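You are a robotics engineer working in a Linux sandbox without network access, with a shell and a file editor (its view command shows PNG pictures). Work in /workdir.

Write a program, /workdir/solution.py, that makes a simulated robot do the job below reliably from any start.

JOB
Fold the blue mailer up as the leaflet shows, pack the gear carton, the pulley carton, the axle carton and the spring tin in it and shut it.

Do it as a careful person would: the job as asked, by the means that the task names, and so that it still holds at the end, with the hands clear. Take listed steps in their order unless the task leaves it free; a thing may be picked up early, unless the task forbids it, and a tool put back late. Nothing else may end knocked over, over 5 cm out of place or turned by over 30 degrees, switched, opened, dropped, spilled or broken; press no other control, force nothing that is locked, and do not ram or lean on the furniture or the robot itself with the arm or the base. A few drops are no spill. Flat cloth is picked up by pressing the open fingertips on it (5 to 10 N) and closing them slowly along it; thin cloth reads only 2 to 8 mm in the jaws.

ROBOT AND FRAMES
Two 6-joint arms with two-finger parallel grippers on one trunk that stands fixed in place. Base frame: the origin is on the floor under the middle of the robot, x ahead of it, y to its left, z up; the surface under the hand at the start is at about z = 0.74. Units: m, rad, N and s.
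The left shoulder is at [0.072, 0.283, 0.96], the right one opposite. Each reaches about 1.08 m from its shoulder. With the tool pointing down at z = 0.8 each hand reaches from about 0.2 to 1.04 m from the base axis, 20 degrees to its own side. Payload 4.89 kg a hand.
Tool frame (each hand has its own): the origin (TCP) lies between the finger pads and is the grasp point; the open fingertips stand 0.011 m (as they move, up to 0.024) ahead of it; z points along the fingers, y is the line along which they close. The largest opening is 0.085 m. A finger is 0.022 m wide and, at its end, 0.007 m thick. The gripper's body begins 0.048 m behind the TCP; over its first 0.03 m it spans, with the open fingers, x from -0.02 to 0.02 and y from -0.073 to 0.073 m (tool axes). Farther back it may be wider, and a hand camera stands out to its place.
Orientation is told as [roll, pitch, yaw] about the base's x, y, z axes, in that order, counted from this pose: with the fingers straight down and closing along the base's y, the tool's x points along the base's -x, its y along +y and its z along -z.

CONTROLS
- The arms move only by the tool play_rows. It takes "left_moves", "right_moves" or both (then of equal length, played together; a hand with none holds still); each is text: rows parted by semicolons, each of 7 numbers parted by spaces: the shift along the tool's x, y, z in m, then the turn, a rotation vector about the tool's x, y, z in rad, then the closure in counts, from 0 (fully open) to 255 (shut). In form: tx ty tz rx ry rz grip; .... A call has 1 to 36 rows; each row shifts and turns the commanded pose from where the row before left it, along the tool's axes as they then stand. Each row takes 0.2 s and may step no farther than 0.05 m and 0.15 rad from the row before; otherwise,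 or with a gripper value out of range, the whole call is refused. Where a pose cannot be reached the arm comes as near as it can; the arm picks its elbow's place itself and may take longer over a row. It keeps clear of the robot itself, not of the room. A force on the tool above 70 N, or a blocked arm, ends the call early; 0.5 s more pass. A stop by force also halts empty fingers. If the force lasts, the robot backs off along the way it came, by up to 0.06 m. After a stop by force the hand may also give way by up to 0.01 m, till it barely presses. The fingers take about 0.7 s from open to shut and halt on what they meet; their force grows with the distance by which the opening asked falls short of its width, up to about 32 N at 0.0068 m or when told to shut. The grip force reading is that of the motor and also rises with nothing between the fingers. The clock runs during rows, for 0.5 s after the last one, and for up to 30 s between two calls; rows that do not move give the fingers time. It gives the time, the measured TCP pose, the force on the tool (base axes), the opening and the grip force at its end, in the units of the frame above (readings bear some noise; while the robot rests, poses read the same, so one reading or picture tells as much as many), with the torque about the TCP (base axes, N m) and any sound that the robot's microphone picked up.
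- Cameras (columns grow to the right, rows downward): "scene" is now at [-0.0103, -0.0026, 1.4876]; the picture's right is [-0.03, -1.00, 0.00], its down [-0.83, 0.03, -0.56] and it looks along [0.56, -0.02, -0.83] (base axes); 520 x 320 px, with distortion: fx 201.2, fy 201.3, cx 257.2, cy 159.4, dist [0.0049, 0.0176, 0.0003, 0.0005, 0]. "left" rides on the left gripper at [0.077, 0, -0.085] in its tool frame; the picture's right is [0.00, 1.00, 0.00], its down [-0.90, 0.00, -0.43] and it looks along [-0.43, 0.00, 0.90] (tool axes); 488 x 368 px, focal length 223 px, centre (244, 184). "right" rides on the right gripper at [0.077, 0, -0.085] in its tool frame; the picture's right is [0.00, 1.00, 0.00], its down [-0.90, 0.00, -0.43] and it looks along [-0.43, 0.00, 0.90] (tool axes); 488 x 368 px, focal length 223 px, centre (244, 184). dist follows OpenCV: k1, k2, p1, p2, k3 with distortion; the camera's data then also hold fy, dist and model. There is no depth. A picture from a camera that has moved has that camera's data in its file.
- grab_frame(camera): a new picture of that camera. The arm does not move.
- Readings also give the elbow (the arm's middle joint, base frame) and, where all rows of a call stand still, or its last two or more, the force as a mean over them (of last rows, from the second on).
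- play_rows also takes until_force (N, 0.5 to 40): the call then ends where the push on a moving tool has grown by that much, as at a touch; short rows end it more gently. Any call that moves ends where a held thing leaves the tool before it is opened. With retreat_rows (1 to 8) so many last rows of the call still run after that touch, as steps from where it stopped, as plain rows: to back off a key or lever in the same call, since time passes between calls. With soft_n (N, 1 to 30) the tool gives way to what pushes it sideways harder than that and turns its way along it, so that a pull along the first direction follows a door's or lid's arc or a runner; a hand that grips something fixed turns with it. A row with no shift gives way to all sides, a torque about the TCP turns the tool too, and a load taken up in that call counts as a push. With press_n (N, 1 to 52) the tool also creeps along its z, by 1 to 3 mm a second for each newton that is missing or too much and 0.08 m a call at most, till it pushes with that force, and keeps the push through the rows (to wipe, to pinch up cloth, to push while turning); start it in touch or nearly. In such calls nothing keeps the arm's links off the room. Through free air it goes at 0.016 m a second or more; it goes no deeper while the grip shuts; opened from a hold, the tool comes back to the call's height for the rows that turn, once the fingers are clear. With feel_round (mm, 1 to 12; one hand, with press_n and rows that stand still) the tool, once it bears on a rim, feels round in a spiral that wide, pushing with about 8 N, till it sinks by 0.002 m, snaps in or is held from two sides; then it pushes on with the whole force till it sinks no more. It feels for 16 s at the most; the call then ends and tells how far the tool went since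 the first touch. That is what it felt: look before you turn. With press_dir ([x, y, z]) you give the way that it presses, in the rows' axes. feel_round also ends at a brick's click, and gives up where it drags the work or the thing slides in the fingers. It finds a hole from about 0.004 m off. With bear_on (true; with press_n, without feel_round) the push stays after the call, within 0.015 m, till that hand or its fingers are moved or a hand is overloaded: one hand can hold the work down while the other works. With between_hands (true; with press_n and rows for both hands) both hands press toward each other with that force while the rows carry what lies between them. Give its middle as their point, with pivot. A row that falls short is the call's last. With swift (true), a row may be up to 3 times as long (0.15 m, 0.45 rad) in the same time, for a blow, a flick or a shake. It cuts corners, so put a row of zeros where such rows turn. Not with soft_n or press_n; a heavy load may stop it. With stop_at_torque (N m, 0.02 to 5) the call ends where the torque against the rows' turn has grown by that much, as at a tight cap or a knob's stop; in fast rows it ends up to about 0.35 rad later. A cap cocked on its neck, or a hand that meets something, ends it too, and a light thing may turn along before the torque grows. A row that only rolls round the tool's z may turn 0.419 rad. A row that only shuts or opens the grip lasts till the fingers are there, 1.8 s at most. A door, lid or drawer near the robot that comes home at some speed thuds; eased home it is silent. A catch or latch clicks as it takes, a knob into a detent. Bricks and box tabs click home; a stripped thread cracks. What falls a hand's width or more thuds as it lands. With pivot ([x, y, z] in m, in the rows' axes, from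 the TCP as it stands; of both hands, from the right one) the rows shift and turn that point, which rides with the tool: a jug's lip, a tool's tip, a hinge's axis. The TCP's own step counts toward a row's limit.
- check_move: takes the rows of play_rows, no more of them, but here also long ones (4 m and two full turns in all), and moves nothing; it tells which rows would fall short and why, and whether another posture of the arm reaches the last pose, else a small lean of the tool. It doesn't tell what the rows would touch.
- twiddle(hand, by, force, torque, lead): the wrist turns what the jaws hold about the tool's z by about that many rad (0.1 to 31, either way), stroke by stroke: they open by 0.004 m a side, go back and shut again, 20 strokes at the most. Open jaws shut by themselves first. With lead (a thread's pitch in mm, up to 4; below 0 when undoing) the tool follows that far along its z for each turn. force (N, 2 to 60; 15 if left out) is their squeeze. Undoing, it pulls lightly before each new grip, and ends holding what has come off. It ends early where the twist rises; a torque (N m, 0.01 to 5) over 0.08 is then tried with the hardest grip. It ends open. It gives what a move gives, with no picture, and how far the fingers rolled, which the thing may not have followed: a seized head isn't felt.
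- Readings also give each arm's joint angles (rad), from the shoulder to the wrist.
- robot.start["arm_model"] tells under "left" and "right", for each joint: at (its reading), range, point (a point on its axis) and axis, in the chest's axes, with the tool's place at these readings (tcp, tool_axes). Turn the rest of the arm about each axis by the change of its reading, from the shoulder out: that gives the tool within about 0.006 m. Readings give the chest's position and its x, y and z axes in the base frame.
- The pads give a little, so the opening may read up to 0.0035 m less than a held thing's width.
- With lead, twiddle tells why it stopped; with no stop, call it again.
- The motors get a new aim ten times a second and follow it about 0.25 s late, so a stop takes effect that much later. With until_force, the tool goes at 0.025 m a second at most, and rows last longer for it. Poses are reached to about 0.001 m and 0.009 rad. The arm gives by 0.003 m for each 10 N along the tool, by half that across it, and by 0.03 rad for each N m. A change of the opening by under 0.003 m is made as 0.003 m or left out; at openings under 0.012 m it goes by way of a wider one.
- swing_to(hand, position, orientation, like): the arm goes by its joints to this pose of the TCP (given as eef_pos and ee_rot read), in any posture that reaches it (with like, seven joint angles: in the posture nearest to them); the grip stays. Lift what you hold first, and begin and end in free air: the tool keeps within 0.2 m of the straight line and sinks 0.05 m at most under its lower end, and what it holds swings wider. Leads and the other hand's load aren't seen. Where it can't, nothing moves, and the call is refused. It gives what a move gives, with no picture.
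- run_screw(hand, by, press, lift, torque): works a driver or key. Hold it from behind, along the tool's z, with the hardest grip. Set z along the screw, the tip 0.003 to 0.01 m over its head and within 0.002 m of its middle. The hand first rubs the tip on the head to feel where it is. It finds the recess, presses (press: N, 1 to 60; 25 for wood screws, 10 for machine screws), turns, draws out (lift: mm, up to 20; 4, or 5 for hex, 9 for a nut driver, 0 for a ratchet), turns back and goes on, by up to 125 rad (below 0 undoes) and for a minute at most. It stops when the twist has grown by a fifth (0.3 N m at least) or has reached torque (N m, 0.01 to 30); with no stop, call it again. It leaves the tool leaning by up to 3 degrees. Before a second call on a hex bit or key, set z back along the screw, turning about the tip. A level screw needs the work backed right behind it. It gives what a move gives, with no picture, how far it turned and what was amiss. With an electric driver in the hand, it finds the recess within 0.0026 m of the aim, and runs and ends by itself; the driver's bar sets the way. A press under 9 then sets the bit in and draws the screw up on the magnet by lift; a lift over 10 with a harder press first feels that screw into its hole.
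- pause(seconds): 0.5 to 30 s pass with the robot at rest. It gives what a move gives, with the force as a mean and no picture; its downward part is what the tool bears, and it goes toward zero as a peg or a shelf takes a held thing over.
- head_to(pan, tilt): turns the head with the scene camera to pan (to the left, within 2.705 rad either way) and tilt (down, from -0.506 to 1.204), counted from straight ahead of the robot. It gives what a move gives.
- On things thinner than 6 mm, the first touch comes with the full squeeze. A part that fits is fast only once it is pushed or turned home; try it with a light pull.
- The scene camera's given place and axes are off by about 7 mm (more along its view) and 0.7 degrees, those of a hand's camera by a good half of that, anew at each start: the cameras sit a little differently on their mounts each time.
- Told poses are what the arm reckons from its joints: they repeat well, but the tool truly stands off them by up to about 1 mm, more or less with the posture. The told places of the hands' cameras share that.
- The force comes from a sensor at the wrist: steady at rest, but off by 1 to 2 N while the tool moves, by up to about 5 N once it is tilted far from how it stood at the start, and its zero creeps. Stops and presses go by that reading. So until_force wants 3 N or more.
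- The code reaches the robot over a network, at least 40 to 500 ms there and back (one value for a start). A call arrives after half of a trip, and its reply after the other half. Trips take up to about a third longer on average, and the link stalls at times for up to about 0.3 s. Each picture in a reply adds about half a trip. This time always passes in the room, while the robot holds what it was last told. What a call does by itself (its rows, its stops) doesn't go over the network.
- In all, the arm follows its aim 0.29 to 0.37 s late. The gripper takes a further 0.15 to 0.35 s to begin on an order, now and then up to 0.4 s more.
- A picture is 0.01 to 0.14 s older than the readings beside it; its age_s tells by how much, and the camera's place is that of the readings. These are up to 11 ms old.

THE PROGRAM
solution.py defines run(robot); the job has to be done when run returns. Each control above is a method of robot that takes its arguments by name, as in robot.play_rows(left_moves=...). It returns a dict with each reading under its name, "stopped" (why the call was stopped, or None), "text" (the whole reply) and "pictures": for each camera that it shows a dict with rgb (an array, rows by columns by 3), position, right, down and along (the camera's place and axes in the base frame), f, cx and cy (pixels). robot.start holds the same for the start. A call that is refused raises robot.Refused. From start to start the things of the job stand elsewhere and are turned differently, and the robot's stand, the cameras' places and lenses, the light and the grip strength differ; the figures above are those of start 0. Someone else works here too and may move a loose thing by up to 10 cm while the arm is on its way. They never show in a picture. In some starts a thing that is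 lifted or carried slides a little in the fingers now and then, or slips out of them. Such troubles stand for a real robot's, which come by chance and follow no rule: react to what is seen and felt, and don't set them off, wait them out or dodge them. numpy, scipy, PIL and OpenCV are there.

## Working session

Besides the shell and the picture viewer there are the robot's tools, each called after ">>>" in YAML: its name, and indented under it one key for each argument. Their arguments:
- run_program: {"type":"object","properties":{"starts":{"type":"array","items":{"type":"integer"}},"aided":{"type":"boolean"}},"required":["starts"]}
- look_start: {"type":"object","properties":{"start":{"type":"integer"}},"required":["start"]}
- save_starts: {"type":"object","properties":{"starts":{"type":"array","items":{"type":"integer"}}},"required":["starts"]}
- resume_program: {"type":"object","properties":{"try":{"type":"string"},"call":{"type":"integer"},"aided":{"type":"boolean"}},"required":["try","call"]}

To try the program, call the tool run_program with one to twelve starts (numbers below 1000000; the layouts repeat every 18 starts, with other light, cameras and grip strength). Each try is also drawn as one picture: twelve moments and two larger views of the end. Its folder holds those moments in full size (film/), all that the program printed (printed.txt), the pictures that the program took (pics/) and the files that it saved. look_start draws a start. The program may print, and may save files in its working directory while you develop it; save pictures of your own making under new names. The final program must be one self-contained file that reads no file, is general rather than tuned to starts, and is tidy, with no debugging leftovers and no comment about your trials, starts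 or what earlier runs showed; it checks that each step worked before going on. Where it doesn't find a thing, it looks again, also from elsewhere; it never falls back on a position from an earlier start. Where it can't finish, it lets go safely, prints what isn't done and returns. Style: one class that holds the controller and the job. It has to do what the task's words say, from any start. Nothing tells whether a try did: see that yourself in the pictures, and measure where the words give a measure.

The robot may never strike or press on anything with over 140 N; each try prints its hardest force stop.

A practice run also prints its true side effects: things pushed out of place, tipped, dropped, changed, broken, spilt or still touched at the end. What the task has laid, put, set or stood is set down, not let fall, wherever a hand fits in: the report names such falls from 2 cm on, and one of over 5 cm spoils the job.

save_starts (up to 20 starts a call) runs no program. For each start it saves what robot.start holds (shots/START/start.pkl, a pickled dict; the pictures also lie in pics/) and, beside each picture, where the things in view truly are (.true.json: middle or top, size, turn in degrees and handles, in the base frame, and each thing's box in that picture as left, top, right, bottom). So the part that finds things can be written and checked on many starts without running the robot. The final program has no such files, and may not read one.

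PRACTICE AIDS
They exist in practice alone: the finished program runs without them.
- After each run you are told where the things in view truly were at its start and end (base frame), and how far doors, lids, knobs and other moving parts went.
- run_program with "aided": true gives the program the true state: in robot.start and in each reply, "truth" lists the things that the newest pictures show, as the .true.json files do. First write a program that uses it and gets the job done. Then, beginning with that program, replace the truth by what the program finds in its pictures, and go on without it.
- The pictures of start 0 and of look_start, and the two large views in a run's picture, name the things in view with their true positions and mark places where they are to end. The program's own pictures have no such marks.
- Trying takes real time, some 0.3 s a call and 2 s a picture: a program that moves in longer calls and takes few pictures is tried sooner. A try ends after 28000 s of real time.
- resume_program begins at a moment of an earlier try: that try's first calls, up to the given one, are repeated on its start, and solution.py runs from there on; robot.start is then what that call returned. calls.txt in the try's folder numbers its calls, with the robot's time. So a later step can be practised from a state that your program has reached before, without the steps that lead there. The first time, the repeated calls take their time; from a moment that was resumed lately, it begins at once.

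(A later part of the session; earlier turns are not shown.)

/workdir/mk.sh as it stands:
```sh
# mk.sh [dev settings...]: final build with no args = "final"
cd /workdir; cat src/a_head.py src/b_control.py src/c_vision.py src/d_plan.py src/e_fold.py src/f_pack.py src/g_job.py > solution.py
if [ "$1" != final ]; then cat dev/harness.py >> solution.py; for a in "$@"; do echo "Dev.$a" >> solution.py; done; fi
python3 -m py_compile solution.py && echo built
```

```bash
cd /workdir && cat src/f_pack.py dev/harness.py
```

```text
    # ---------------------------------------------------------------- the items

    def item_place(self, name):
        """The item's middle in the mailer frame."""
        return self.to_mailer(vec(*self.items[name][:2], self.state["z"]))

    def in_mailer(self, name):
        return name in self.items and (abs(self.item_place(name)[:2]) < (100, 60)).all()

    def see_item(self, name, views, half):
        """Updates the item's place if the views show it near where it was; says whether they do."""
        height = ITEM_HEIGHT + CARD * self.in_mailer(name)
        place = self.spot_item(name, views, self.items[name], half, height) if name in self.items else None
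        if place is not None:
            self.items[name] = place
        return place is not None

    def search_item(self, name):
        """Looks all over the table for an item, from above each part of it in turn."""
        for hand in SIDE:
            self.park(hand)
        last = self.items.get(name, self.to_base(vec(-280, 0, 0)))
        for target, swing in ((last, 0), (last, 70), (self.frame[1], 0), (self.to_base(vec(-260, -150, 0)), -40),
                              (self.to_base(vec(-260, 170, 0)), 40), (self.to_base(vec(260, 0, 0)), 0)):
            target = vec(*target[:2], self.state["z"])
            hand = self.nearer_hand(target)
            self.move(hand, self.overhead(hand, target, 300, swing, 85))
            place = self.spot_item(name, self.look(hand, SCENE), target, 300)
            self.park(hand)
            if place is not None:
                self.items[name] = place
                return
        raise RuntimeError(f"the {name} was not found")

    def grips(self, name, any_way=False):
        """The ways to take an item, the roomiest first, as (clearance of the fingers, hand, azimuth, width)."""
        item, place = ITEMS[name], self.items[name]
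        centre = vec(*place[:2], self.state["z"] + 27)
        standing = self.to_base(np.array([point for point in self.to_mailer(self.border_points(self.state)) if point[2] > 30] or [(0, 0, 0)]))
        clearance = np.minimum(self.from_items(set(ITEMS) - {name}), self.distances(self.table["taken"]))
        turns = range(0, 360, 20) if item.rounding else (0, 90, 180, 270) if any_way and item.length < 75 else (item.grip_turn, item.grip_turn + 180)
        ways = []
        for hand in SIDE:
            for angle in turns:
                width, azimuth = item.length if angle % 180 == 0 else item.width, place[2] + angle + 90
                axes = pointing(azimuth)
                fingers = centre + np.outer((-1, 1), axes[:, 1]) * (width / 2 + 12)
                knuckles = centre + np.outer((-1, 0, 1), axes[:, 1]) * 60
                room = min(self.map_value(clearance, fingers).min() - 11, self.map_value(self.table["from tall"], knuckles).min() - 40,
                           np.linalg.norm((standing[:, None] - knuckles)[..., :2], axis=-1).min() - 22 if standing[:, 2].max() > centre[2] else 99,
                           min(self.leeway(hand, centre + (0, 0, up), axes) for up in (0, 120)) - 10)
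                preference = -abs(wrap(azimuth - heading(self.shoulder(hand) - centre))) / 60 - 7 * (hand == RIGHT)
                ways.append((min(room, 14) + preference, room, hand, azimuth, width))
        return [way[1:] for way in sorted(ways, reverse=True)]

    def pick(self, name, any_way=False):
        """Takes an item and lifts it; gives the hand and the width held."""
        if name not in self.items:
            self.search_item(name)
        hand = self.grips(name, any_way)[0][1]
        if hand == RIGHT or self.item_place(name)[0] > -80:
            self.park(HAND[-SIDE[hand]], self.items[name])

        def over(height):
            _, _, azimuth, width = next(way for way in self.grips(name, any_way) if way[1] == hand)
            tcp = vec(*self.items[name][:2], self.state["z"] + height + self.tip_length(width))
            return Pose(tcp, pointing(azimuth), min(width + 14, 85)), width

        pose = over(150)[0]
        self.move(hand, self.in_reach(hand, pose._replace(tcp=vec(*pose.tcp[:2], max(pose.tcp[2], self.goal[hand].tcp[2])))), pose)
        for height in (150, 90, 90, 90):
            before = self.items[name]
            if not self.see_item(name, self.look(hand, SCENE) if height > 100 else self.look(hand), 130):
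                self.search_item(name)
                raise RuntimeError(f"the {name} was not where it had been")
            moved = np.linalg.norm(self.items[name][:2] - before[:2])
            if height < 100 and moved < 8:
                break
            self.move(hand, over(90)[0])
        pose, width = over(28)
        self.move(hand, pose)
        self.touch_down(hand, 25.5, 6)
        if self.goal[hand].tcp[2] > pose.tcp[2] - 19:
            raise RuntimeError(f"a finger came down on something beside the {name}")
        self.set_jaws(hand, width - 6, 5)
        self.shift(hand, (0, 0, 30), step=10)
        self.check_grip(hand, name, width)
        return hand, width

    def check_grip(self, hand, name, width):
        if not width - 4.2 < self.opening(hand) < width + 3:
            raise RuntimeError(f"the {name} is not in the jaws")

    def carry(self, hand, name, width, *stops):
        """Takes the held item through stops (point of the mailer frame, azimuth)."""
        for point, azimuth in stops:
            self.move(hand, self.pose(point, pointing(azimuth), width)._replace(width=self.goal[hand].width), step=30)
            self.check_grip(hand, name, width)

    def set_down(self, hand, name, width):
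        """Lowers the held item till it stands, and lets go."""
        self.touch_down(hand, 26)
        jaws = heading(self.goal[hand].axes[:, 1])
        self.items[name] = vec(*self.goal[hand].tcp[:2], jaws + (90 if width < ITEMS[name].length else 0))
        self.set_jaws(hand, width + 7)
        self.shift(hand, (0, 0, 90))
        self.see_item(name, self.look(hand), 30)

    def set_aside(self, name, from_work):
        """Puts an item on a free spot of the table nearby; `from_work` maps the distance from what must stay free."""
        def once():
            hand, width = self.pick(name, any_way=True)
            grid, axes = self.table["grid"], self.goal[hand].axes
            room = np.min([from_work, self.from_items(set(ITEMS) - {name}) - 8, self.distances(self.table["taken"]) - 8,
                           self.table["from edge"] + 12, self.table["from tall"] - 30]
                          + [45 + self.leeway(hand, grid + (0, 0, up), axes) for up in (25, 175)], axis=0)
            score = np.minimum(room, 64) - np.linalg.norm(grid[..., :2] - self.items[name][:2], axis=-1) / 25
            spot, azimuth = self.to_mailer(grid.reshape(-1, 3)[score.argmax()]), heading(axes[:, 0]) - self.state["yaw"]
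            height = (0, 0, 45 if self.state["back"] < 30 else 100)
            self.carry(hand, name, width, (self.item_place(name) + height, azimuth), (spot + height, azimuth), (spot + (0, 0, 18), azimuth))
            self.set_down(hand, name, width)
            self.park(hand)

        self.attempt(f"setting the {name} aside", once)

    def push_item(self, name):
        """Pushes an item along the mailer's floor to its slot, with the shut fingertips."""
        hand, axes, slot = LEFT, pointing(-90), vec(*ITEMS[name].slot, 0)
        place = self.item_place(name)
        direction = np.sign(slot - place) * (abs(slot - place) == abs(slot - place).max())
        behind = place - np.arange(70)[:, None] * direction
        reach = (self.outside_item(name, self.items[name], self.to_base(behind))[0] < 0).sum() + abs(direction) @ (5.5, 11, 0)
        start, end = (np.clip(point, (-50, -36, 0), (52, 32, 0)) + (0, 0, 8)
                      for point in (place - (reach + 9) * direction, place + ((slot - place) @ direction - reach) * direction))
        self.move(hand, self.pose((*start[:2] * (1, 0.5), 105), axes, 30), self.pose((*start[:2], 80), axes), rows=3)
        self.move(hand, self.pose((*start[:2], 32), axes))
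        if self.touch_down(hand, 24) < 12:
            self.move(hand, self.pose(end, axes), step=6)
            self.shift(hand, -6 * direction)
            self.items[name][:2] += (self.frame[0] @ direction)[:2] * ((slot - place) @ direction)
        self.rise(hand, 90)
        self.move(hand, self.pose((0, -15, 135), axes, 70))
        self.see_item(name, self.look(hand), 40)

    def pack(self, name):
        """Lays an item in the mailer and pushes it to its slot."""
        item = ITEMS[name]
        if not self.in_mailer(name):
            if name in self.items and self.grips(name)[0][0] < 2:
                self.set_aside(name, self.needed_room(vec(self.state["x"], self.state["y"], self.state["yaw"])[None], []) - 50)
            hand, width = self.pick(name)
            side, (x, y) = SIDE[hand], item.drop
            azimuth = -90 + side * item.grip_turn
            held = heading(self.goal[hand].axes[:, 0]) - self.state["yaw"]
            start = self.item_place(name)
            entry = [(190 * np.sign(start[0]), -15, 105)] if start[1] > -70 else []
            near = y - 8 * (name == "pulley carton")
            self.carry(hand, name, width, (start + (0, 0, 105), held), *[(point, azimuth) for point in entry],
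                       ((x, min(y, -15), 105), azimuth), ((x, near, 100), azimuth), ((x, near, 26), azimuth), ((x, y, 24), azimuth))
            self.set_down(hand, name, width)
            if hand == RIGHT:
                self.perch(hand)
        for _ in range(3):
            if abs(self.item_place(name)[:2] - item.slot).max() < 7:
                break
            self.push_item(name)
        if not self.in_mailer(name):
            raise RuntimeError(f"the {name} is not in the mailer")
        self.perch(LEFT)



# ======================================================================== dev harness
import pickle, time, os, sys, glob, traceback, builtins, resource
cv2.setNumThreads(1)
TRUE={'front':'front wall','back':'back wall','lid':'lid','tuck':'tuck flap'}
for h_ in SIDE: TRUE.update({f'{h_} front ear':f'{h_} front ear',f'{h_} back ear':f'{h_} back ear',f'{h_} outer wall':f'{h_} outer wall',f'{h_} rim':f'{h_} wall top',f'{h_} inner wall':f'{h_} inner wall',f'{h_} wing':f'{h_} lid wing'})
SHORT={k:(''.join(w[0] for w in k.split()) if ' ' in k else k) for k in TRUE}
LOG=open('log.txt','w')
def log(*a): builtins.print(*a,file=LOG,flush=True)
def print(*a): log('PRINT',*a)
def fm(v,k=0): return ' '.join('%.*f'%(k,x) for x in v)
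class Dev(MailerJob):
    OVERRIDE=True; RESUME=None; STOP=None
    def __init__(s,robot):
        s.n=0; s.truth={}; s.fresh={}; s.pics=0; s.recs=[]; s.what=''; s.t0=time.time()
        super().__init__(robot); s.take(robot.start); s.first=robot.start
    def take(s,r):
        for x in r.get('truth') or []: s.truth[x['name']]=x; s.fresh[x['name']]=s.n
    def note(s,r):
        s.n+=1; s.take(r)
        for l in r['text'].split('\n'):
            if l.startswith('heard') or 'reach' in l or 'would' in l: log('   !',l[:170])
        return super().note(r)
    def play(s,hand,path,**o):
        st=super().play(hand,path,**o); p,_=s.measured(hand); ot=HAND[-SIDE[hand]]
        fr=[f.name for f in traceback.extract_stack()[:-1] if f.name not in('move','play','shift','<lambda>','once')][-1]
        log('#%d'%s.n,fr,hand[0].upper(),fm(s.tip(hand),1),'e',fm((p-s.goal[hand].tcp)@s.frame[0],1),'F',fm(s.force(hand)),'w%.0f'%s.opening(hand),'o',fm(s.force(ot)),'' if 'as much as was asked' in st else st[:110])
        return st
    def true_state(s,age=3):
        t={}
        for k,v in TRUE.items():
            x=s.truth.get('blue mailer '+v)
            if x and s.n-s.fresh['blue mailer '+v]<=age: t[k]=x['now']
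        m=s.truth.get('blue mailer')
        if m and s.n-s.fresh['blue mailer']<=age: t.update(x=1000*m['centre'][0],y=1000*m['centre'][1],yaw=s.state['yaw']+wrap(m['yaw']-s.state['yaw']))
        return t
    def look(s,*cams):
        out=[]
        for c in cams:
            v=super().look(c)[0]; v['n']=s.n; v['reply']={k:x for k,x in s.reply.items() if k not in('pictures','truth','text')}; out.append(v)
        return out
    def slim(s,v): return {**{k:x for k,x in v.items() if k not in('rgb','warmth','clear')},'png':cv2.imencode('.png',np.uint8(v['rgb']))[1],'clear':cv2.imencode('.png',np.uint8(v['clear']*255))[1]}
    def track(s,views,*a):
        before=dict(s.state); t0=time.process_time(); super().track(views,*a); t=s.true_state()
        pickle.dump({'views':[s.slim(v) for v in views],'before':before,'args':a,'after':dict(s.state),'true':t,'what':s.what},open('trk%04d.pkl'%s.n,'wb'))
        err={k:s.state[k]-t[k] for k in t}
        bad={k:e for k,e in err.items() if abs(e)>(3 if k in('x','y') else 2 if k=='yaw' else 12 if 'rim' in k or 'inner' in k else 5)}
        log('TRK #%d'%s.n,'%.1fs'%(time.process_time()-t0),'sh%.2f'%getattr(s,'share',0),'@',fm([s.state[k] for k in('x','y','yaw')]),'err',fm([err.get(k,99) for k in('x','y','yaw')],1),
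            ' '.join('%s=%.0f'%(SHORT[k],t.get(k,s.state[k]))+('(%+.0f)'%err[k] if abs(err.get(k,0))>1.5 else '' if k in t else '?') for k in CREASES if abs(t.get(k,0))>2.5 or abs(s.state[k])>2.5),'BAD '+','.join(SHORT.get(k,k) for k in bad) if bad else '')
        if s.OVERRIDE: s.state.update({k:t[k] for k in bad})
    def item_err(s,name,place):
        x=s.truth.get(name)
        if not x or s.n-s.fresh[name]>3: return None
        return vec(place[0]-1000*x['centre'][0],place[1]-1000*x['centre'][1],0 if 'tin' in name else wrap(2*(place[2]-x['yaw']))/2)
    def spot_item(s,name,views,centre,half,height=ITEM_HEIGHT):
        p=super().spot_item(name,views,centre,half,height); e=None if p is None else s.item_err(name,p); x=s.truth.get(name)
        if half<500: pickle.dump({'views':[s.slim(v) for v in views],'state':dict(s.state),'args':(name,centre,half,height),'true':x,'items':dict(s.items)},open('itm%04d_%s.pkl'%(s.n,name[0]),'wb'))
        log('ITEM #%d'%s.n,name,'NONE' if p is None else fm(s.to_mailer(vec(*p[:2],0))[:2])+' %.0f'%(p[2]-s.state['yaw']),'' if e is None else 'err '+fm(e,1)+(' BAD' if abs(e).max()>5 else ''),'' if not x else 'tilt%d z%.0f'%(x['tilt'],1000*x['centre'][2]))
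        return p
    def calibrate(s,views,h):
        super().calibrate(views,h); t=s.true_state(99); m=s.truth.get('blue mailer')
        log('CAL',fm([s.state[k] for k in('x','y','yaw','z')],1),'true',fm([t.get(k,0) for k in('x','y','yaw')]),m and m['foot_top_z'])
        if h<1: pickle.dump([s.slim(v) for v in views],open('survey.pkl','wb'))
    def plan_slide(s,stage):
        t0=time.process_time(); w=super().plan_slide(stage); log('PLAN',stage,len(w)-1,fm(w[0]),'->',fm(w[-1]),'%.1fs'%(time.process_time()-t0)); return w
    def steps(s):
        def wrapd(i,m):
            def f(what,*a):
                s.what=what; log('=== %d %s  call %d sim %.0f real %.0f cpu %.0f mem %d'%(i,what,s.n,s.reply['time'],time.time()-s.t0,time.process_time(),resource.getrusage(0).ru_maxrss//1024))
                pickle.dump({k:getattr(s,k) for k in('state','table','items','table_colour','holds','n')}|{'goal':{h:tuple(g) for h,g in s.goal.items()},'i':i,'time':s.reply['time'],'start':{k:s.robot.start[k] for k in('chest position','arm_model')} if not s.RESUME else s.old},open('ck%02d.pkl'%i,'wb'))
                if s.STOP is not None and i>=s.STOP: raise RuntimeError('dev stop')
                return m(what,*a)
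            return f
        L=[(w,wrapd(i,m),*a) for i,(w,m,*a) in enumerate(super().steps())]
        if s.RESUME:
            c=pickle.load(open(s.RESUME,'rb')); s.old=c['start']; s.robot.start.update(c['start'])
            for k in('state','table','items','table_colour','holds','n'): setattr(s,k,c[k])
            s.goal={h:Pose(*g) for h,g in c['goal'].items()}; L=L[c['i']:]
        return L
def run(robot):
    J=Dev(robot)
    try: J.run()
    except Exception: log('CRASH',traceback.format_exc()); return
    J.look(SCENE,LEFT,RIGHT); log('END sim %.0f'%J.reply['time'],{SHORT.get(k,k):round(v) for k,v in J.true_state().items()},{k[0]:fm(J.to_mailer(1000*vec(*J.truth[k]['centre']))) for k in ITEMS if k in J.truth})
```

```bash
cd /workdir && ls runs | tail -12 && ls runs/036_start28 | head -60 && cat dev/x_slide.py && cat tmp/lib.py && cat tmp/mock.py && cat tmp/mk.sh
```

```text
034_start28
034_start29
035_start18
035_start20
035_start25
035_start28
036_start18
036_start19
036_start20
036_start28
037_start10
037_start28
calls.txt
ck00.pkl
ck01.pkl
ck02.pkl
ck03.pkl
ck04.pkl
ck05.pkl
ck06.pkl
ck07.pkl
ck08.pkl
ck09.pkl
ck10.pkl
ck11.pkl
ck12.pkl
ck13.pkl
ck14.pkl
ck15.pkl
ck16.pkl
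ck17.pkl
ck18.pkl
ck19.pkl
ck20.pkl
film
film.png
itm0488_g.pkl
itm0493_g.pkl
itm0497_g.pkl
itm0503_g.pkl
itm0507_g.pkl
itm0511_g.pkl
itm0517_g.pkl
itm0521_g.pkl
itm0525_g.pkl
itm0531_g.pkl
itm0535_g.pkl
itm0539_g.pkl
itm0545_g.pkl
itm0549_g.pkl
itm0553_g.pkl
itm0559_g.pkl
itm0563_g.pkl
itm0567_g.pkl
log.txt
pics
printed.txt
solution.py
survey.pkl
trk0030.pkl
trk0038.pkl
trk0049.pkl
trk0058.pkl
trk0068.pkl
trk0078.pkl
trk0089.pkl
trk0098.pkl
trk0108.pkl
trk0117.pkl
trk0126.pkl
trk0135.pkl
trk0144.pkl

def run(robot):
    J=Dev(robot); J.look(SCENE); st=int(os.getcwd().split('start')[-1]); MailerJob.play
    Dev.play=MailerJob.play
    def true():
        J.look(SCENE,RIGHT); t=J.true_state(); J.state.update({k:t[k] for k in('x','y','yaw')})
    true(); J.park(LEFT)
    V={28:[((0,0),85,0,0,3.5,2),((0,0),85,0,0,10,2),((0,0),85,0,0,10,1),((140,0),85,0,0,3.5,2),((140,0),85,0,0,10,2),((140,0),85,0,0,10,1),((140,0),85,0,0,10,6),((140,0),85,0,0,1.5,2)],
       10:[((140,0),85,30,0,3.5,2),((140,0),85,30,0,10,2),((175,0),85,0,0,5,2),((175,0),85,15,0,10,2),((140,0),50,0,0,10,2),((140,-40),85,0,15,6,2),((140,0),0,0,0,6,2),((0,272),85,0,0,6,2)]}[st]
    for k,(spot,w,lx,ly,depth,rows) in enumerate(V):
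      for mode in 'tr':
        sg=1 if k%2 else -1
        axes=pointing(0 if spot[0] else -90,lx,ly); p=vec(*spot,0)
        J.move(RIGHT,J.pose(p+(0,0,80),axes,w),J.pose(p+(0,0,32),axes,w)); z=J.touch_down(RIGHT,35); J.shift(RIGHT,(0,0,-depth)); f0=J.force(RIGHT)
        g=J.goal[RIGHT]; c=J.to_base(p); s0=dict(J.state); A=J.frame[0]; c0=c
        d,a=(vec(0,-50*sg,0),0) if mode=='t' else (vec(0,0,0),20*sg)
        J.move(RIGHT,*[Pose(c+A@d*f+turn(z=a*f)@(g.tcp-c),turn(z=a*f)@g.axes,w) for f in(.2,.4,.6,.8,1)],rows=rows); f1=J.force(RIGHT)
        J.rise(RIGHT,120); true()
        log('V',spot,w,lx,ly,depth,rows,mode,'z%.0f'%z,'N%.0f'%f0[2],'F',fm(f1,1),'moved',fm((J.to_base(p)-c0)[:2]@A[:2,:2]*-sg),'turned %.0f'%((J.state['yaw']-s0['yaw'])*sg))
import json,glob,pickle,time,sys,os
exec(''.join(open('/workdir/src/'+f).read() for f in sorted(os.listdir('/workdir/src')) if f[0] in 'abcdefg' and f.endswith('.py')))
np.set_printoptions(precision=2,suppress=True,linewidth=200)
class Fake:
    start=pickle.load(open('/workdir/shots/0/start.pkl','rb')); Refused=ValueError
Job=lambda: MailerJob(Fake())
def fake(J,f,w=0):
    """view from a saved picture; own gripper derived from the camera's place"""
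    d=json.load(open(f[:-4]+'.json')); d['rgb']=cv2.imread(f)[...,::-1]; cam=f[:-4].split('_')[-1]; r={}
    for h in SIDE: r.update({h+'_eef_pos':[0,-2*SIDE[h],2],h+'_ee_rot':[0,0,0],h+'_gripper_width':w/1000,h+'_elbow':[-.3,-SIDE[h],1.3]})
    if cam!='scene':
        A=np.array([d['right'],d['down'],d['along']]).T; T=np.array([[0,1,0],[-.904,0,-.428],[-.428,0,.904]]).T
        Q=A@T.T; r[cam+'_eef_pos']=np.array(d['position'])-Q@[.077,0,-.085]; r[cam+'_ee_rot']=Rotation.from_matrix(Q@POINTING_DOWN).as_euler('xyz')
    J.reply=r; return J.view_of(cam,d)
def draw(J,v,state,search=3,sc=2):
    im=cv2.resize(np.uint8(v['rgb'][...,::-1]*(0.6+0.4*v['clear'][...,None])+(1-v['clear'][...,None])*[0,40,0]),None,fx=sc,fy=sc,interpolation=cv2.INTER_CUBIC)
    ch,n,found,w=J.match_borders(v,state,search); p=J.project(v,J.border_points(state)[ch],state)
    for a,b,c in zip(p,found,w):
        ok=np.linalg.norm(a-b)<1
        cv2.circle(im,tuple(np.int32((a*sc+(sc-1)/2)*16)),20,(0,0,255) if c<.15 else (0,255,0) if ok else (0,255,255),-1,cv2.LINE_AA,4)
    return im
def survey(s):
    d=f'/workdir/runs/034_start{s}/'; fs=sorted(glob.glob(d+'pics/*.png'))[4:]; out=[]
    for f in fs:
        if 'scene' in f and out: break
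        out.append(f)
    return out[:11],pickle.load(open(d+'truth.pkl','rb'))
def unslim(v):
    v=dict(v); rgb=cv2.imdecode(v.pop('png'),1).astype(np.float32); v.update(rgb=rgb,warmth=rgb[...,0]-0.75*rgb[...,2],clear=cv2.imdecode(v['clear'],0).astype(np.float32)/255); return v
def load(f):
    r=pickle.load(open(f,'rb')); r['views']=[unslim(v) for v in r['views']]; return r
def ck(d,i=None):
    J=Job(); c=pickle.load(open(sorted(glob.glob(d+'/ck*.pkl'))[-1] if i is None else d+'/ck%02d.pkl'%i,'rb'))
    for k in('state','table','items','table_colour'): setattr(J,k,c[k])
    return J
def shade(v): return np.uint8(v['rgb'][...,::-1]*(0.7+0.3*v['clear'][...,None])+(1-v['clear'][...,None])*[0,30,0])
def sheet(ims,nc=4,f='/workdir/tmp/a.png',size=(488,368)):
    ims=[cv2.resize(i,size,interpolation=cv2.INTER_AREA) for i in ims]
    while len(ims)%nc: ims.append(ims[0]*0)
    cv2.imwrite(f,np.vstack([np.hstack(ims[i:i+nc]) for i in range(0,len(ims),nc)]))
"""kinematic dry run: python3 tmp/mock.py [v] starts"""
exec(open('/workdir/tmp/lib.py').read())
import traceback
from scipy.spatial import cKDTree
G={}; exec(open('/workdir/dev/geo.py').read(),G)
HULL={w:G['hull'](w) for w in range(0,90,5)}
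cv2.setNumThreads(1)
class Robot:
    class Refused(Exception): pass
    def __init__(s):
        s.start=pickle.load(open('/workdir/shots/0/start.pkl','rb')); s.r={k:v for k,v in s.start.items() if k not in('pictures',)}; s.t=0; s.calls=0
    def play_rows(s,left_moves=None,right_moves=None,**o):
        h=LEFT if left_moves else RIGHT; rows=np.array([r.split() for r in (left_moves or right_moves).split(';')],float)
        assert 1<=len(rows)<=36 and np.linalg.norm(rows[:,:3],axis=1).max()<=.05 and np.linalg.norm(rows[:,3:6],axis=1).max()<=.15,rows
        s.t+=.2*len(rows)+.9; s.calls+=1
        return dict(stopped=None,text='',time=s.t)
    def pause(s,seconds): s.t+=seconds; return dict(stopped=None,text='',time=s.t)
    def head_to(s,pan,tilt): return dict(stopped=None,text='')
class Mock(MailerJob):
    def __init__(s,n,verbose):
        super().__init__(Robot()); s.n=n; s.v=verbose; s.at=dict(s.goal); s.out={}; s.ev=[]
    def measured(s,h): return (s.at[h].tcp,s.at[h].axes) if hasattr(s,'at') else super().measured(h)
    def opening(s,h): return s.at[h].width if hasattr(s,'at') else super().opening(h)
    def pts(s,p):
        H=HULL[int(round(p.width/5))*5]; return p.tcp+(H[:,:3]+(0,0,s.tip_length(p.width)))@p.axes.T,H[:,3]
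    def flag(s,k,v):
        if v<s.out.get(k,(999,))[0]: s.out[k]=(v,)
    def play(s,h,path,**o):
        fr=[f.name+':%d'%f.lineno for f in traceback.extract_stack()[:-1] if f.name not in('move','play','shift','<lambda>','touch_down')][-1]
        other=cKDTree(s.pts(s.at[HAND[-SIDE[h]]])[0]); op=s.at[HAND[-SIDE[h]]]; F=list(zip(PANELS,s.slabs,*s.panel_frames(s.state)))
        for p in path:
            lw=s.leeway(h,p.tcp,p.axes)
            if lw<3: s.flag((fr,h[0],'leeway'),lw)
            W,part=s.pts(p); d=other.query(W,distance_upper_bound=40)[0].min()
            if d<15: s.flag((fr,h[0],'hands'),d)
            d=np.linalg.norm(p.tcp-242*p.axes[:,2]-op.tcp+242*op.axes[:,2])
            if d<200: s.flag((fr,h[0],'wrists'),d)
            if s.table:
                m=W[:,2]<s.state['z']+275
                if m.any():
                    d=s.map_value(s.table['from tall'],W[m]).min()
                    if d<10: s.flag((fr,h[0],'tall'),d)
                m=W[:,2]<s.state['z']+70
                if m.any() and s.map_value(s.table['taken'],W[m]).any(): s.flag((fr,h[0],'taken'),0)
                m=W[:,2]<s.state['z']+20
                for nm,pl in s.items.items():
                    if m.any() and not any(k in fr for k in('pick','carry','set_down','push_item')):
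                        d=s.outside_item(nm,pl,W[m])[0].min()
                        if d<3: s.flag((fr,h[0],nm[:4]),d)
                if s.v and not any(k in fr for k in s.CONTACT):
                    for nm,sl,A,t in F:
                        d=(((W-t)@A)@sl[:,:3].T+sl[:,3]).max(1); i=d.argmin()
                        if d[i]<6: s.flag((fr,h[0],nm,G['PART'][int(part[i])]),d[i])
        r=super().play(h,path,**o); s.at[h]=path[-1]; return r
    CONTACT=('bear_down','feel_edge','lift_back','raise_front','press_back','straighten','fold_ear','roll_side','fold_wing','crease_tuck','shut_lid','land','rise')
    def touch_down(s,h,depth=25,force=4):
        fr=traceback.extract_stack()[-2].name; z0=s.tip(h)[2]
        z=max({'land':-.4,'hold_panel':8,'slide':4.8,'survey':2.6,'hold_rim':66,'pick':-9,'set_down':7,'push_item':-9,'roll_side':67,'shut_lid':68}[fr],z0-depth)
        s.shift(h,(0,0,z-z0),step=3); return z
    def feel_edge(s,h,d,f,first=5): s.shift(h,d*(first+2))
    def force(s,h): return vec(0,0,s.holds.get(h,0))
    def look(s,*c): s.robot.t+=.4*len(c); return []
    def track(s,views,expected,*a): s.state.update(expected or {})
    def search_mailer(s,*a): s.m=pickle.load(open(f'/workdir/tmp/map{s.n}.pkl','rb')); return {k:s.m[0][k] for k in('x','y','yaw')},.9
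    def calibrate(s,*a): s.state.update(s.m[0])
    def map_table(s,v): s.table=s.m[1]
    def find_items(s,v): s.items=s.m[2]
    def see_item(s,*a): return True
    def check_grip(s,*a): pass
    def slide(s,w): s.ev.append('slide%d(%d,%d,%d)'%(len(w)-1,*w[-1])); super().slide(w)
    def set_aside(s,n,r): a=s.items[n]; super().set_aside(n,r); s.ev.append('aside-%s%d'%(n[0],np.linalg.norm((s.items[n]-a)[:2])))
    def steps(s):
        def w(m):
            def f(what,*a):
                s.out={}; s.ev=[]
                try: m(what,*a)
                finally:
                    if s.out or s.ev: print('  ',what,*s.ev,*['[%s %.0f]'%(' '.join(k),v[0]) for k,v in s.out.items()],flush=True)
            return f
        return [(what,w(m),*a) for what,m,*a in super().steps()]
if __name__=='__main__':
    a=sys.argv[1:]; v=a[0]=='v'
    for n in a[v:]:
        J=Mock(int(n),v); print('start',n); J.run(); print('   time %.0f calls %d'%(J.robot.t,J.robot.calls))
cd /workdir; sh mk.sh final; (python3 tmp/mock.py ${1:-18 19 20 21 22 23} > tmp/m1.txt 2>&1 &  python3 tmp/mock.py ${2:-24 25 26 27 28 29} > tmp/m2.txt 2>&1; wait); cat tmp/m1.txt tmp/m2.txt | sed -E 's/\[set_jaws[^]]*\]//g; s/\[[a-z_0-9:]* [lr] wrists (1[6-9].|200)\]//g' | grep -E '\[|slide|aside|start|Error|line|Giving|Not' | cut -c1-300
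```

View /workdir/start0/pics/000_scene.png

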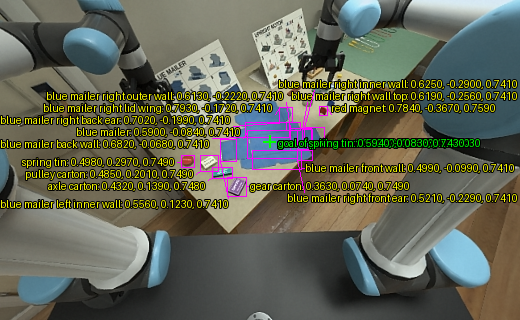

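```bash
cd /workdir && grep -h '^V' runs/037_*/log.txt; for s in 18 19 20 28; do echo "--- $s"; grep -E '^(===|PLAN|PRINT|CAL|CRASH|END)' runs/036_start$s/log.txt | cut -c1-130 | head -60; done
```

```text
V (140, 0) 85 30 0 3.5 2 t z8 N8 F -0.6 -4.2 9.1 moved 1 36 turned -3
V (140, 0) 85 30 0 3.5 2 r z8 N7 F -1.6 2.9 5.7 moved 0 0 turned -0
V (140, 0) 85 30 0 10 2 t z8 N24 F -1.2 8.6 18.3 moved 0 40 turned -1
V (140, 0) 85 30 0 10 2 r z8 N25 F -8.0 -4.6 23.2 moved -4 -1 turned 4
V (175, 0) 85 0 0 5 2 t z3 N11 F -0.4 -3.9 8.9 moved -0 29 turned -2
V (175, 0) 85 0 0 5 2 r z3 N11 F 0.4 -0.9 9.9 moved -2 -0 turned 2
V (175, 0) 85 15 0 10 2 t z5 N23 F -1.6 7.7 15.6 moved -1 44 turned -1
V (175, 0) 85 15 0 10 2 r z5 N23 F -2.2 -3.4 18.6 moved -3 -2 turned 4
V (140, 0) 50 0 0 10 2 t z3 N21 F -0.1 -8.1 19.9 moved -0 41 turned -1
V (140, 0) 50 0 0 10 2 r z3 N20 F 1.4 -2.8 18.3 moved 0 0 turned -0
V (140, -40) 85 0 15 6 2 t z15 N7 F -1.2 3.2 5.0 moved 3 44 turned -4
V (140, -40) 85 0 15 6 2 r z14 N6 F 0.4 0.0 2.4 moved 8 8 turned -1
V (140, 0) 0 0 0 6 2 t z3 N14 F 0.2 -6.8 14.8 moved 2 42 turned -3
V (140, 0) 0 0 0 6 2 r z3 N14 F -1.8 0.4 12.9 moved 0 0 turned -0
V (0, 272) 85 0 0 6 2 t z3 N10 F -0.8 4.0 7.4 moved 1 46 turned 0
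V (0, 272) 85 0 0 6 2 r z3 N11 F -0.8 0.5 8.0 moved -3 0 turned 0
V (0, 0) 85 0 0 3.5 2 t z3 N8 F 0.5 -4.1 6.3 moved 1 28 turned -1
V (0, 0) 85 0 0 3.5 2 r z3 N8 F -1.0 -0.8 8.6 moved 0 0 turned 1
V (0, 0) 85 0 0 10 2 t z3 N23 F -0.9 5.2 13.7 moved -1 43 turned 0
V (0, 0) 85 0 0 10 2 r z3 N25 F -1.7 -1.6 18.5 moved -0 -0 turned 1
V (0, 0) 85 0 0 10 1 t z3 N24 F 0.1 -9.5 18.2 moved 1 44 turned 1
V (0, 0) 85 0 0 10 1 r z3 N24 F 1.6 -1.4 17.0 moved 0 0 turned -0
V (140, 0) 85 0 0 3.5 2 t z3 N9 F -0.2 2.4 5.6 moved 1 40 turned -3
V (140, 0) 85 0 0 3.5 2 r z3 N7 F -1.5 1.2 6.6 moved -1 -1 turned 2
V (140, 0) 85 0 0 10 2 t z3 N23 F 0.6 -12.2 20.7 moved 1 40 turned -1
V (140, 0) 85 0 0 10 2 r z3 N22 F -0.2 -1.7 17.1 moved 0 0 turned -0
V (140, 0) 85 0 0 10 1 t z3 N22 F -0.7 7.3 16.8 moved 1 38 turned -3
V (140, 0) 85 0 0 10 1 r z3 N22 F 0.3 0.8 17.9 moved 1 -1 turned 5
V (140, 0) 85 0 0 10 6 t z3 N22 F -0.7 -12.0 19.5 moved 2 44 turned -0
V (140, 0) 85 0 0 10 6 r z3 N22 F -0.3 -2.5 16.7 moved 0 0 turned -0
V (140, 0) 85 0 0 1.5 2 t z3 N4 F -0.1 1.5 5.0 moved 1 35 turned -3
V (140, 0) 85 0 0 1.5 2 r z3 N5 F -0.6 0.5 4.4 moved -1 -2 turned 1
--- 18
=== 0 finding the blank  call 0 sim 0 real 0 cpu 1 mem 86
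CAL 591.2 -83.4 -80.7 740.0 true 590 -84 -81 [0.74, 0.743]
CAL 591.2 -83.4 -80.7 740.1 true 590 -84 -81 [0.74, 0.743]
=== 1 holding the blank  call 27 sim 58 real 99 cpu 6 mem 175
PLAN walls 7 591 -83 -81 -> 521 -53 -86 4.0s
PRINT setting the gear carton aside: the gear carton was not where it had been
PRINT setting the gear carton aside: the gear carton was not where it had been
PRINT setting the gear carton aside: the gear carton was not where it had been
PRINT setting the gear carton aside: the gear carton was not where it had been
PRINT holding the blank: setting the gear carton aside did not work
PLAN walls 6 592 -83 -81 -> 532 -73 -86 3.9s
PRINT setting the gear carton aside: the gear carton was not where it had been
PRINT setting the gear carton aside: the gear carton was not where it had been
PRINT setting the gear carton aside: the gear carton was not where it had been
PRINT setting the gear carton aside: the gear carton was not where it had been
PRINT holding the blank: setting the gear carton aside did not work
PLAN walls 6 592 -83 -81 -> 532 -73 -86 4.2s
PRINT setting the gear carton aside: the gear carton was not where it had been
PRINT setting the gear carton aside: the gear carton was not where it had been
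PRINT setting the gear carton aside: the gear carton was not where it had been
PRINT setting the gear carton aside: the gear carton was not where it had been
PRINT holding the blank: setting the gear carton aside did not work
PLAN walls 7 592 -83 -81 -> 522 -53 -86 4.1s
PRINT setting the gear carton aside: the gear carton was not where it had been
PRINT setting the gear carton aside: the gear carton was not where it had been
PRINT setting the gear carton aside: the gear carton was not where it had been
PRINT setting the gear carton aside: the gear carton was not where it had been
PRINT holding the blank: setting the gear carton aside did not work
PRINT Giving up: holding the blank did not work
PRINT Not done: holding the blank, lifting the back wall, raising the front wall, squaring the back wall, straightening the lid, h
END sim 421 {'liw': 0, 'x': 590, 'y': -84, 'yaw': -81} {'g': '-193 -200 9', 'p': '-298 -59 9', 'a': '-246 -121 8', 's': '-391 -30 
--- 19
--- 20
=== 0 finding the blank  call 0 sim 0 real 0 cpu 0 mem 86
CAL 393.5 -170.2 -87.0 744.2 true 393 -170 -87 [0.74, 0.743]
CAL 393.5 -170.2 -87.0 739.7 true 393 -170 -87 [0.74, 0.743]
=== 1 holding the blank  call 27 sim 54 real 83 cpu 6 mem 173
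PLAN walls 7 394 -171 -87 -> 464 -171 -87 3.6s
PLAN walls 7 394 -171 -87 -> 464 -171 -87 3.9s
PLAN walls 3 437 -160 -88 -> 467 -170 -88 4.0s
PLAN walls 1 456 -162 -88 -> 466 -172 -88 4.0s
PLAN walls 2 460 -165 -88 -> 470 -185 -83 3.7s
PLAN walls 0 464 -175 -86 -> 464 -175 -86 0.0s
=== 2 lifting the back wall  call 96 sim 180 real 290 cpu 28 mem 196
=== 3 raising the front wall  call 116 sim 226 real 402 cpu 28 mem 196
=== 4 squaring the back wall  call 135 sim 268 real 490 cpu 29 mem 196
=== 5 straightening the lid  call 143 sim 294 real 549 cpu 29 mem 196
=== 6 holding for the right ears  call 153 sim 314 real 588 cpu 29 mem 196
PLAN right ears 0 469 -173 -86 -> 469 -173 -86 0.0s
=== 7 folding the right back ear  call 170 sim 330 real 615 cpu 30 mem 196
=== 8 folding the right front ear  call 179 sim 352 real 668 cpu 30 mem 196
=== 9 holding for the left side  call 187 sim 371 real 719 cpu 30 mem 196
PLAN left side 0 468 -174 -86 -> 468 -174 -86 0.0s
=== 10 folding the left back ear  call 204 sim 388 real 748 cpu 31 mem 196
=== 11 folding the left front ear  call 213 sim 409 real 805 cpu 31 mem 196
=== 12 rolling the left wall  call 221 sim 429 real 862 cpu 31 mem 196
=== 13 holding for the right side  call 259 sim 514 real 1103 cpu 32 mem 196
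PLAN right side 0 471 -174 -86 -> 471 -174 -86 0.0s
=== 14 rolling the right wall  call 276 sim 530 real 1129 cpu 32 mem 196
=== 15 folding the right wing  call 312 sim 614 real 1368 cpu 33 mem 196
=== 16 holding for the lid's flaps  call 329 sim 659 real 1478 cpu 33 mem 196
PLAN lid flaps 0 475 -171 -85 -> 475 -171 -85 0.0s
=== 17 folding the left wing  call 346 sim 675 real 1508 cpu 34 mem 196
=== 18 creasing the tuck flap  call 362 sim 718 real 1609 cpu 34 mem 196
=== 19 making room for packing  call 373 sim 744 real 1678 cpu 34 mem 196
PLAN shutting 8 478 -173 -85 -> 428 -93 -120 1.8s
PLAN shutting 4 435 -122 -98 -> 435 -92 -118 1.7s
PLAN shutting 3 437 -107 -102 -> 437 -87 -117 1.9s
PLAN shutting 2 436 -98 -104 -> 446 -88 -114 2.0s
PLAN shutting 2 436 -95 -105 -> 446 -85 -115 1.7s
PLAN shutting 2 440 -91 -106 -> 440 -91 -116 1.7s
PLAN shutting 1 442 -91 -106 -> 452 -81 -111 2.1s
PLAN shutting 1 446 -88 -107 -> 446 -78 -112 1.8s
PLAN shutting 1 445 -83 -107 -> 445 -73 -112 2.0s
PLAN shutting 1 444 -79 -108 -> 444 -79 -113 2.0s
PLAN shutting 1 444 -80 -108 -> 444 -80 -113 1.6s
PLAN shutting 1 444 -80 -108 -> 444 -80 -113 1.6s
PLAN shutting 1 444 -79 -108 -> 444 -79 -113 1.7s
PLAN shutting 1 444 -80 -108 -> 444 -80 -113 1.7s
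=== 20 packing the gear carton  call 521 sim 1027 real 2025 cpu 64 mem 196
PRINT packing the gear carton: the gear carton was not where it had been
PRINT packing the gear carton: the gear carton was not where it had been
PRINT packing the gear carton: the gear carton was not where it had been
PRINT packing the gear carton: the gear carton was not where it had been
PRINT packing the gear carton: the gear carton was not where it had been
PRINT packing the gear carton: the gear carton was not where it had been
PRINT Giving up: packing the gear carton did not work
PRINT Not done: packing the gear carton, packing the pulley carton, packing the axle carton, packing the spring tin, holding for s
END sim 1139 {'rr': 93, 'rw': 91, 'x': 443, 'y': -80, 'yaw': -108} {'g': '-182 76 9', 'p': '-280 191 9', 'a': '-174 208 8', 's': '
--- 28
=== 0 finding the blank  call 0 sim 0 real 0 cpu 0 mem 86
CAL 586.2 -127.4 -52.4 740.7 true 585 -127 -53 [0.74, 0.743]
CAL 586.2 -127.4 -52.4 739.8 true 585 -127 -53 [0.74, 0.743]
=== 1 holding the blank  call 27 sim 63 real 99 cpu 6 mem 174
PLAN walls 4 586 -127 -52 -> 556 -167 -67 4.0s
PLAN walls 2 569 -149 -54 -> 559 -169 -64 4.0s
PLAN walls 2 565 -157 -55 -> 555 -167 -65 3.9s
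PLAN walls 2 561 -160 -56 -> 561 -170 -66 3.7s
PLAN walls 2 561 -163 -57 -> 561 -173 -67 4.0s
PLAN walls 2 562 -165 -57 -> 562 -175 -67 3.8s
PLAN walls 2 562 -166 -57 -> 562 -176 -67 4.2s
PLAN walls 2 562 -169 -57 -> 562 -179 -67 4.1s
PLAN walls 2 563 -172 -57 -> 563 -172 -67 3.7s
PLAN walls 2 563 -172 -57 -> 563 -172 -67 4.2s
PLAN walls 2 563 -172 -57 -> 563 -172 -67 3.8s
PLAN walls 2 563 -172 -58 -> 563 -172 -68 4.0s
PLAN walls 2 562 -172 -58 -> 562 -172 -68 4.2s
PLAN walls 2 563 -172 -58 -> 563 -172 -68 3.9s
=== 2 lifting the back wall  call 173 sim 402 real 651 cpu 67 mem 197
=== 3 raising the front wall  call 194 sim 452 real 745 cpu 67 mem 197
=== 4 squaring the back wall  call 213 sim 498 real 828 cpu 67 mem 197
=== 5 straightening the lid  call 221 sim 526 real 894 cpu 67 mem 197
=== 6 holding for the right ears  call 231 sim 549 real 940 cpu 68 mem 197
PLAN right ears 0 564 -170 -58 -> 564 -170 -58 0.0s
=== 7 folding the right back ear  call 248 sim 570 real 972 cpu 68 mem 197
=== 8 folding the right front ear  call 257 sim 596 real 1052 cpu 68 mem 197
=== 9 holding for the left side  call 265 sim 618 real 1114 cpu 69 mem 197
PLAN left side 0 565 -169 -58 -> 565 -169 -58 0.0s
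=== 10 folding the left back ear  call 282 sim 640 real 1150 cpu 69 mem 197
=== 11 folding the left front ear  call 291 sim 664 real 1216 cpu 70 mem 197
=== 12 rolling the left wall  call 299 sim 686 real 1284 cpu 70 mem 197
=== 13 holding for the right side  call 335 sim 778 real 1514 cpu 70 mem 197
PLAN right side 0 569 -169 -58 -> 569 -169 -58 0.0s
=== 14 rolling the right wall  call 352 sim 799 real 1549 cpu 71 mem 197
=== 15 folding the right wing  call 388 sim 894 real 1788 cpu 71 mem 197
=== 16 holding for the lid's flaps  call 420 sim 1000 real 2005 cpu 72 mem 197
PLAN lid flaps 0 570 -168 -57 -> 570 -168 -57 0.0s
=== 17 folding the left wing  call 437 sim 1021 real 2042 cpu 73 mem 197
=== 18 creasing the tuck flap  call 453 sim 1068 real 2141 cpu 73 mem 197
=== 19 making room for packing  call 464 sim 1096 real 2240 cpu 73 mem 197
PLAN shutting 5 573 -168 -57 -> 623 -118 -37 1.7s
PLAN shutting 0 615 -134 -49 -> 615 -134 -49 0.0s
=== 20 packing the gear carton  call 485 sim 1138 real 2314 cpu 76 mem 197
PRINT packing the gear carton: the gear carton was not where it had been
PRINT packing the gear carton: the gear carton was not where it had been
PRINT packing the gear carton: the gear carton was not where it had been
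PRINT packing the gear carton: the gear carton was not where it had been
PRINT packing the gear carton: the gear carton was not where it had been
PRINT packing the gear carton: the gear carton was not where it had been
PRINT Giving up: packing the gear carton did not work
PRINT Not done: packing the gear carton, packing the pulley carton, packing the axle carton, packing the spring tin, holding for s
END sim 1332 {'lw': 92, 'x': 614, 'y': -134, 'yaw': -49} {'g': '-292 -144 9', 'p': '-349 -36 9', 'a': '-234 131 8', 's': '-385 106
```

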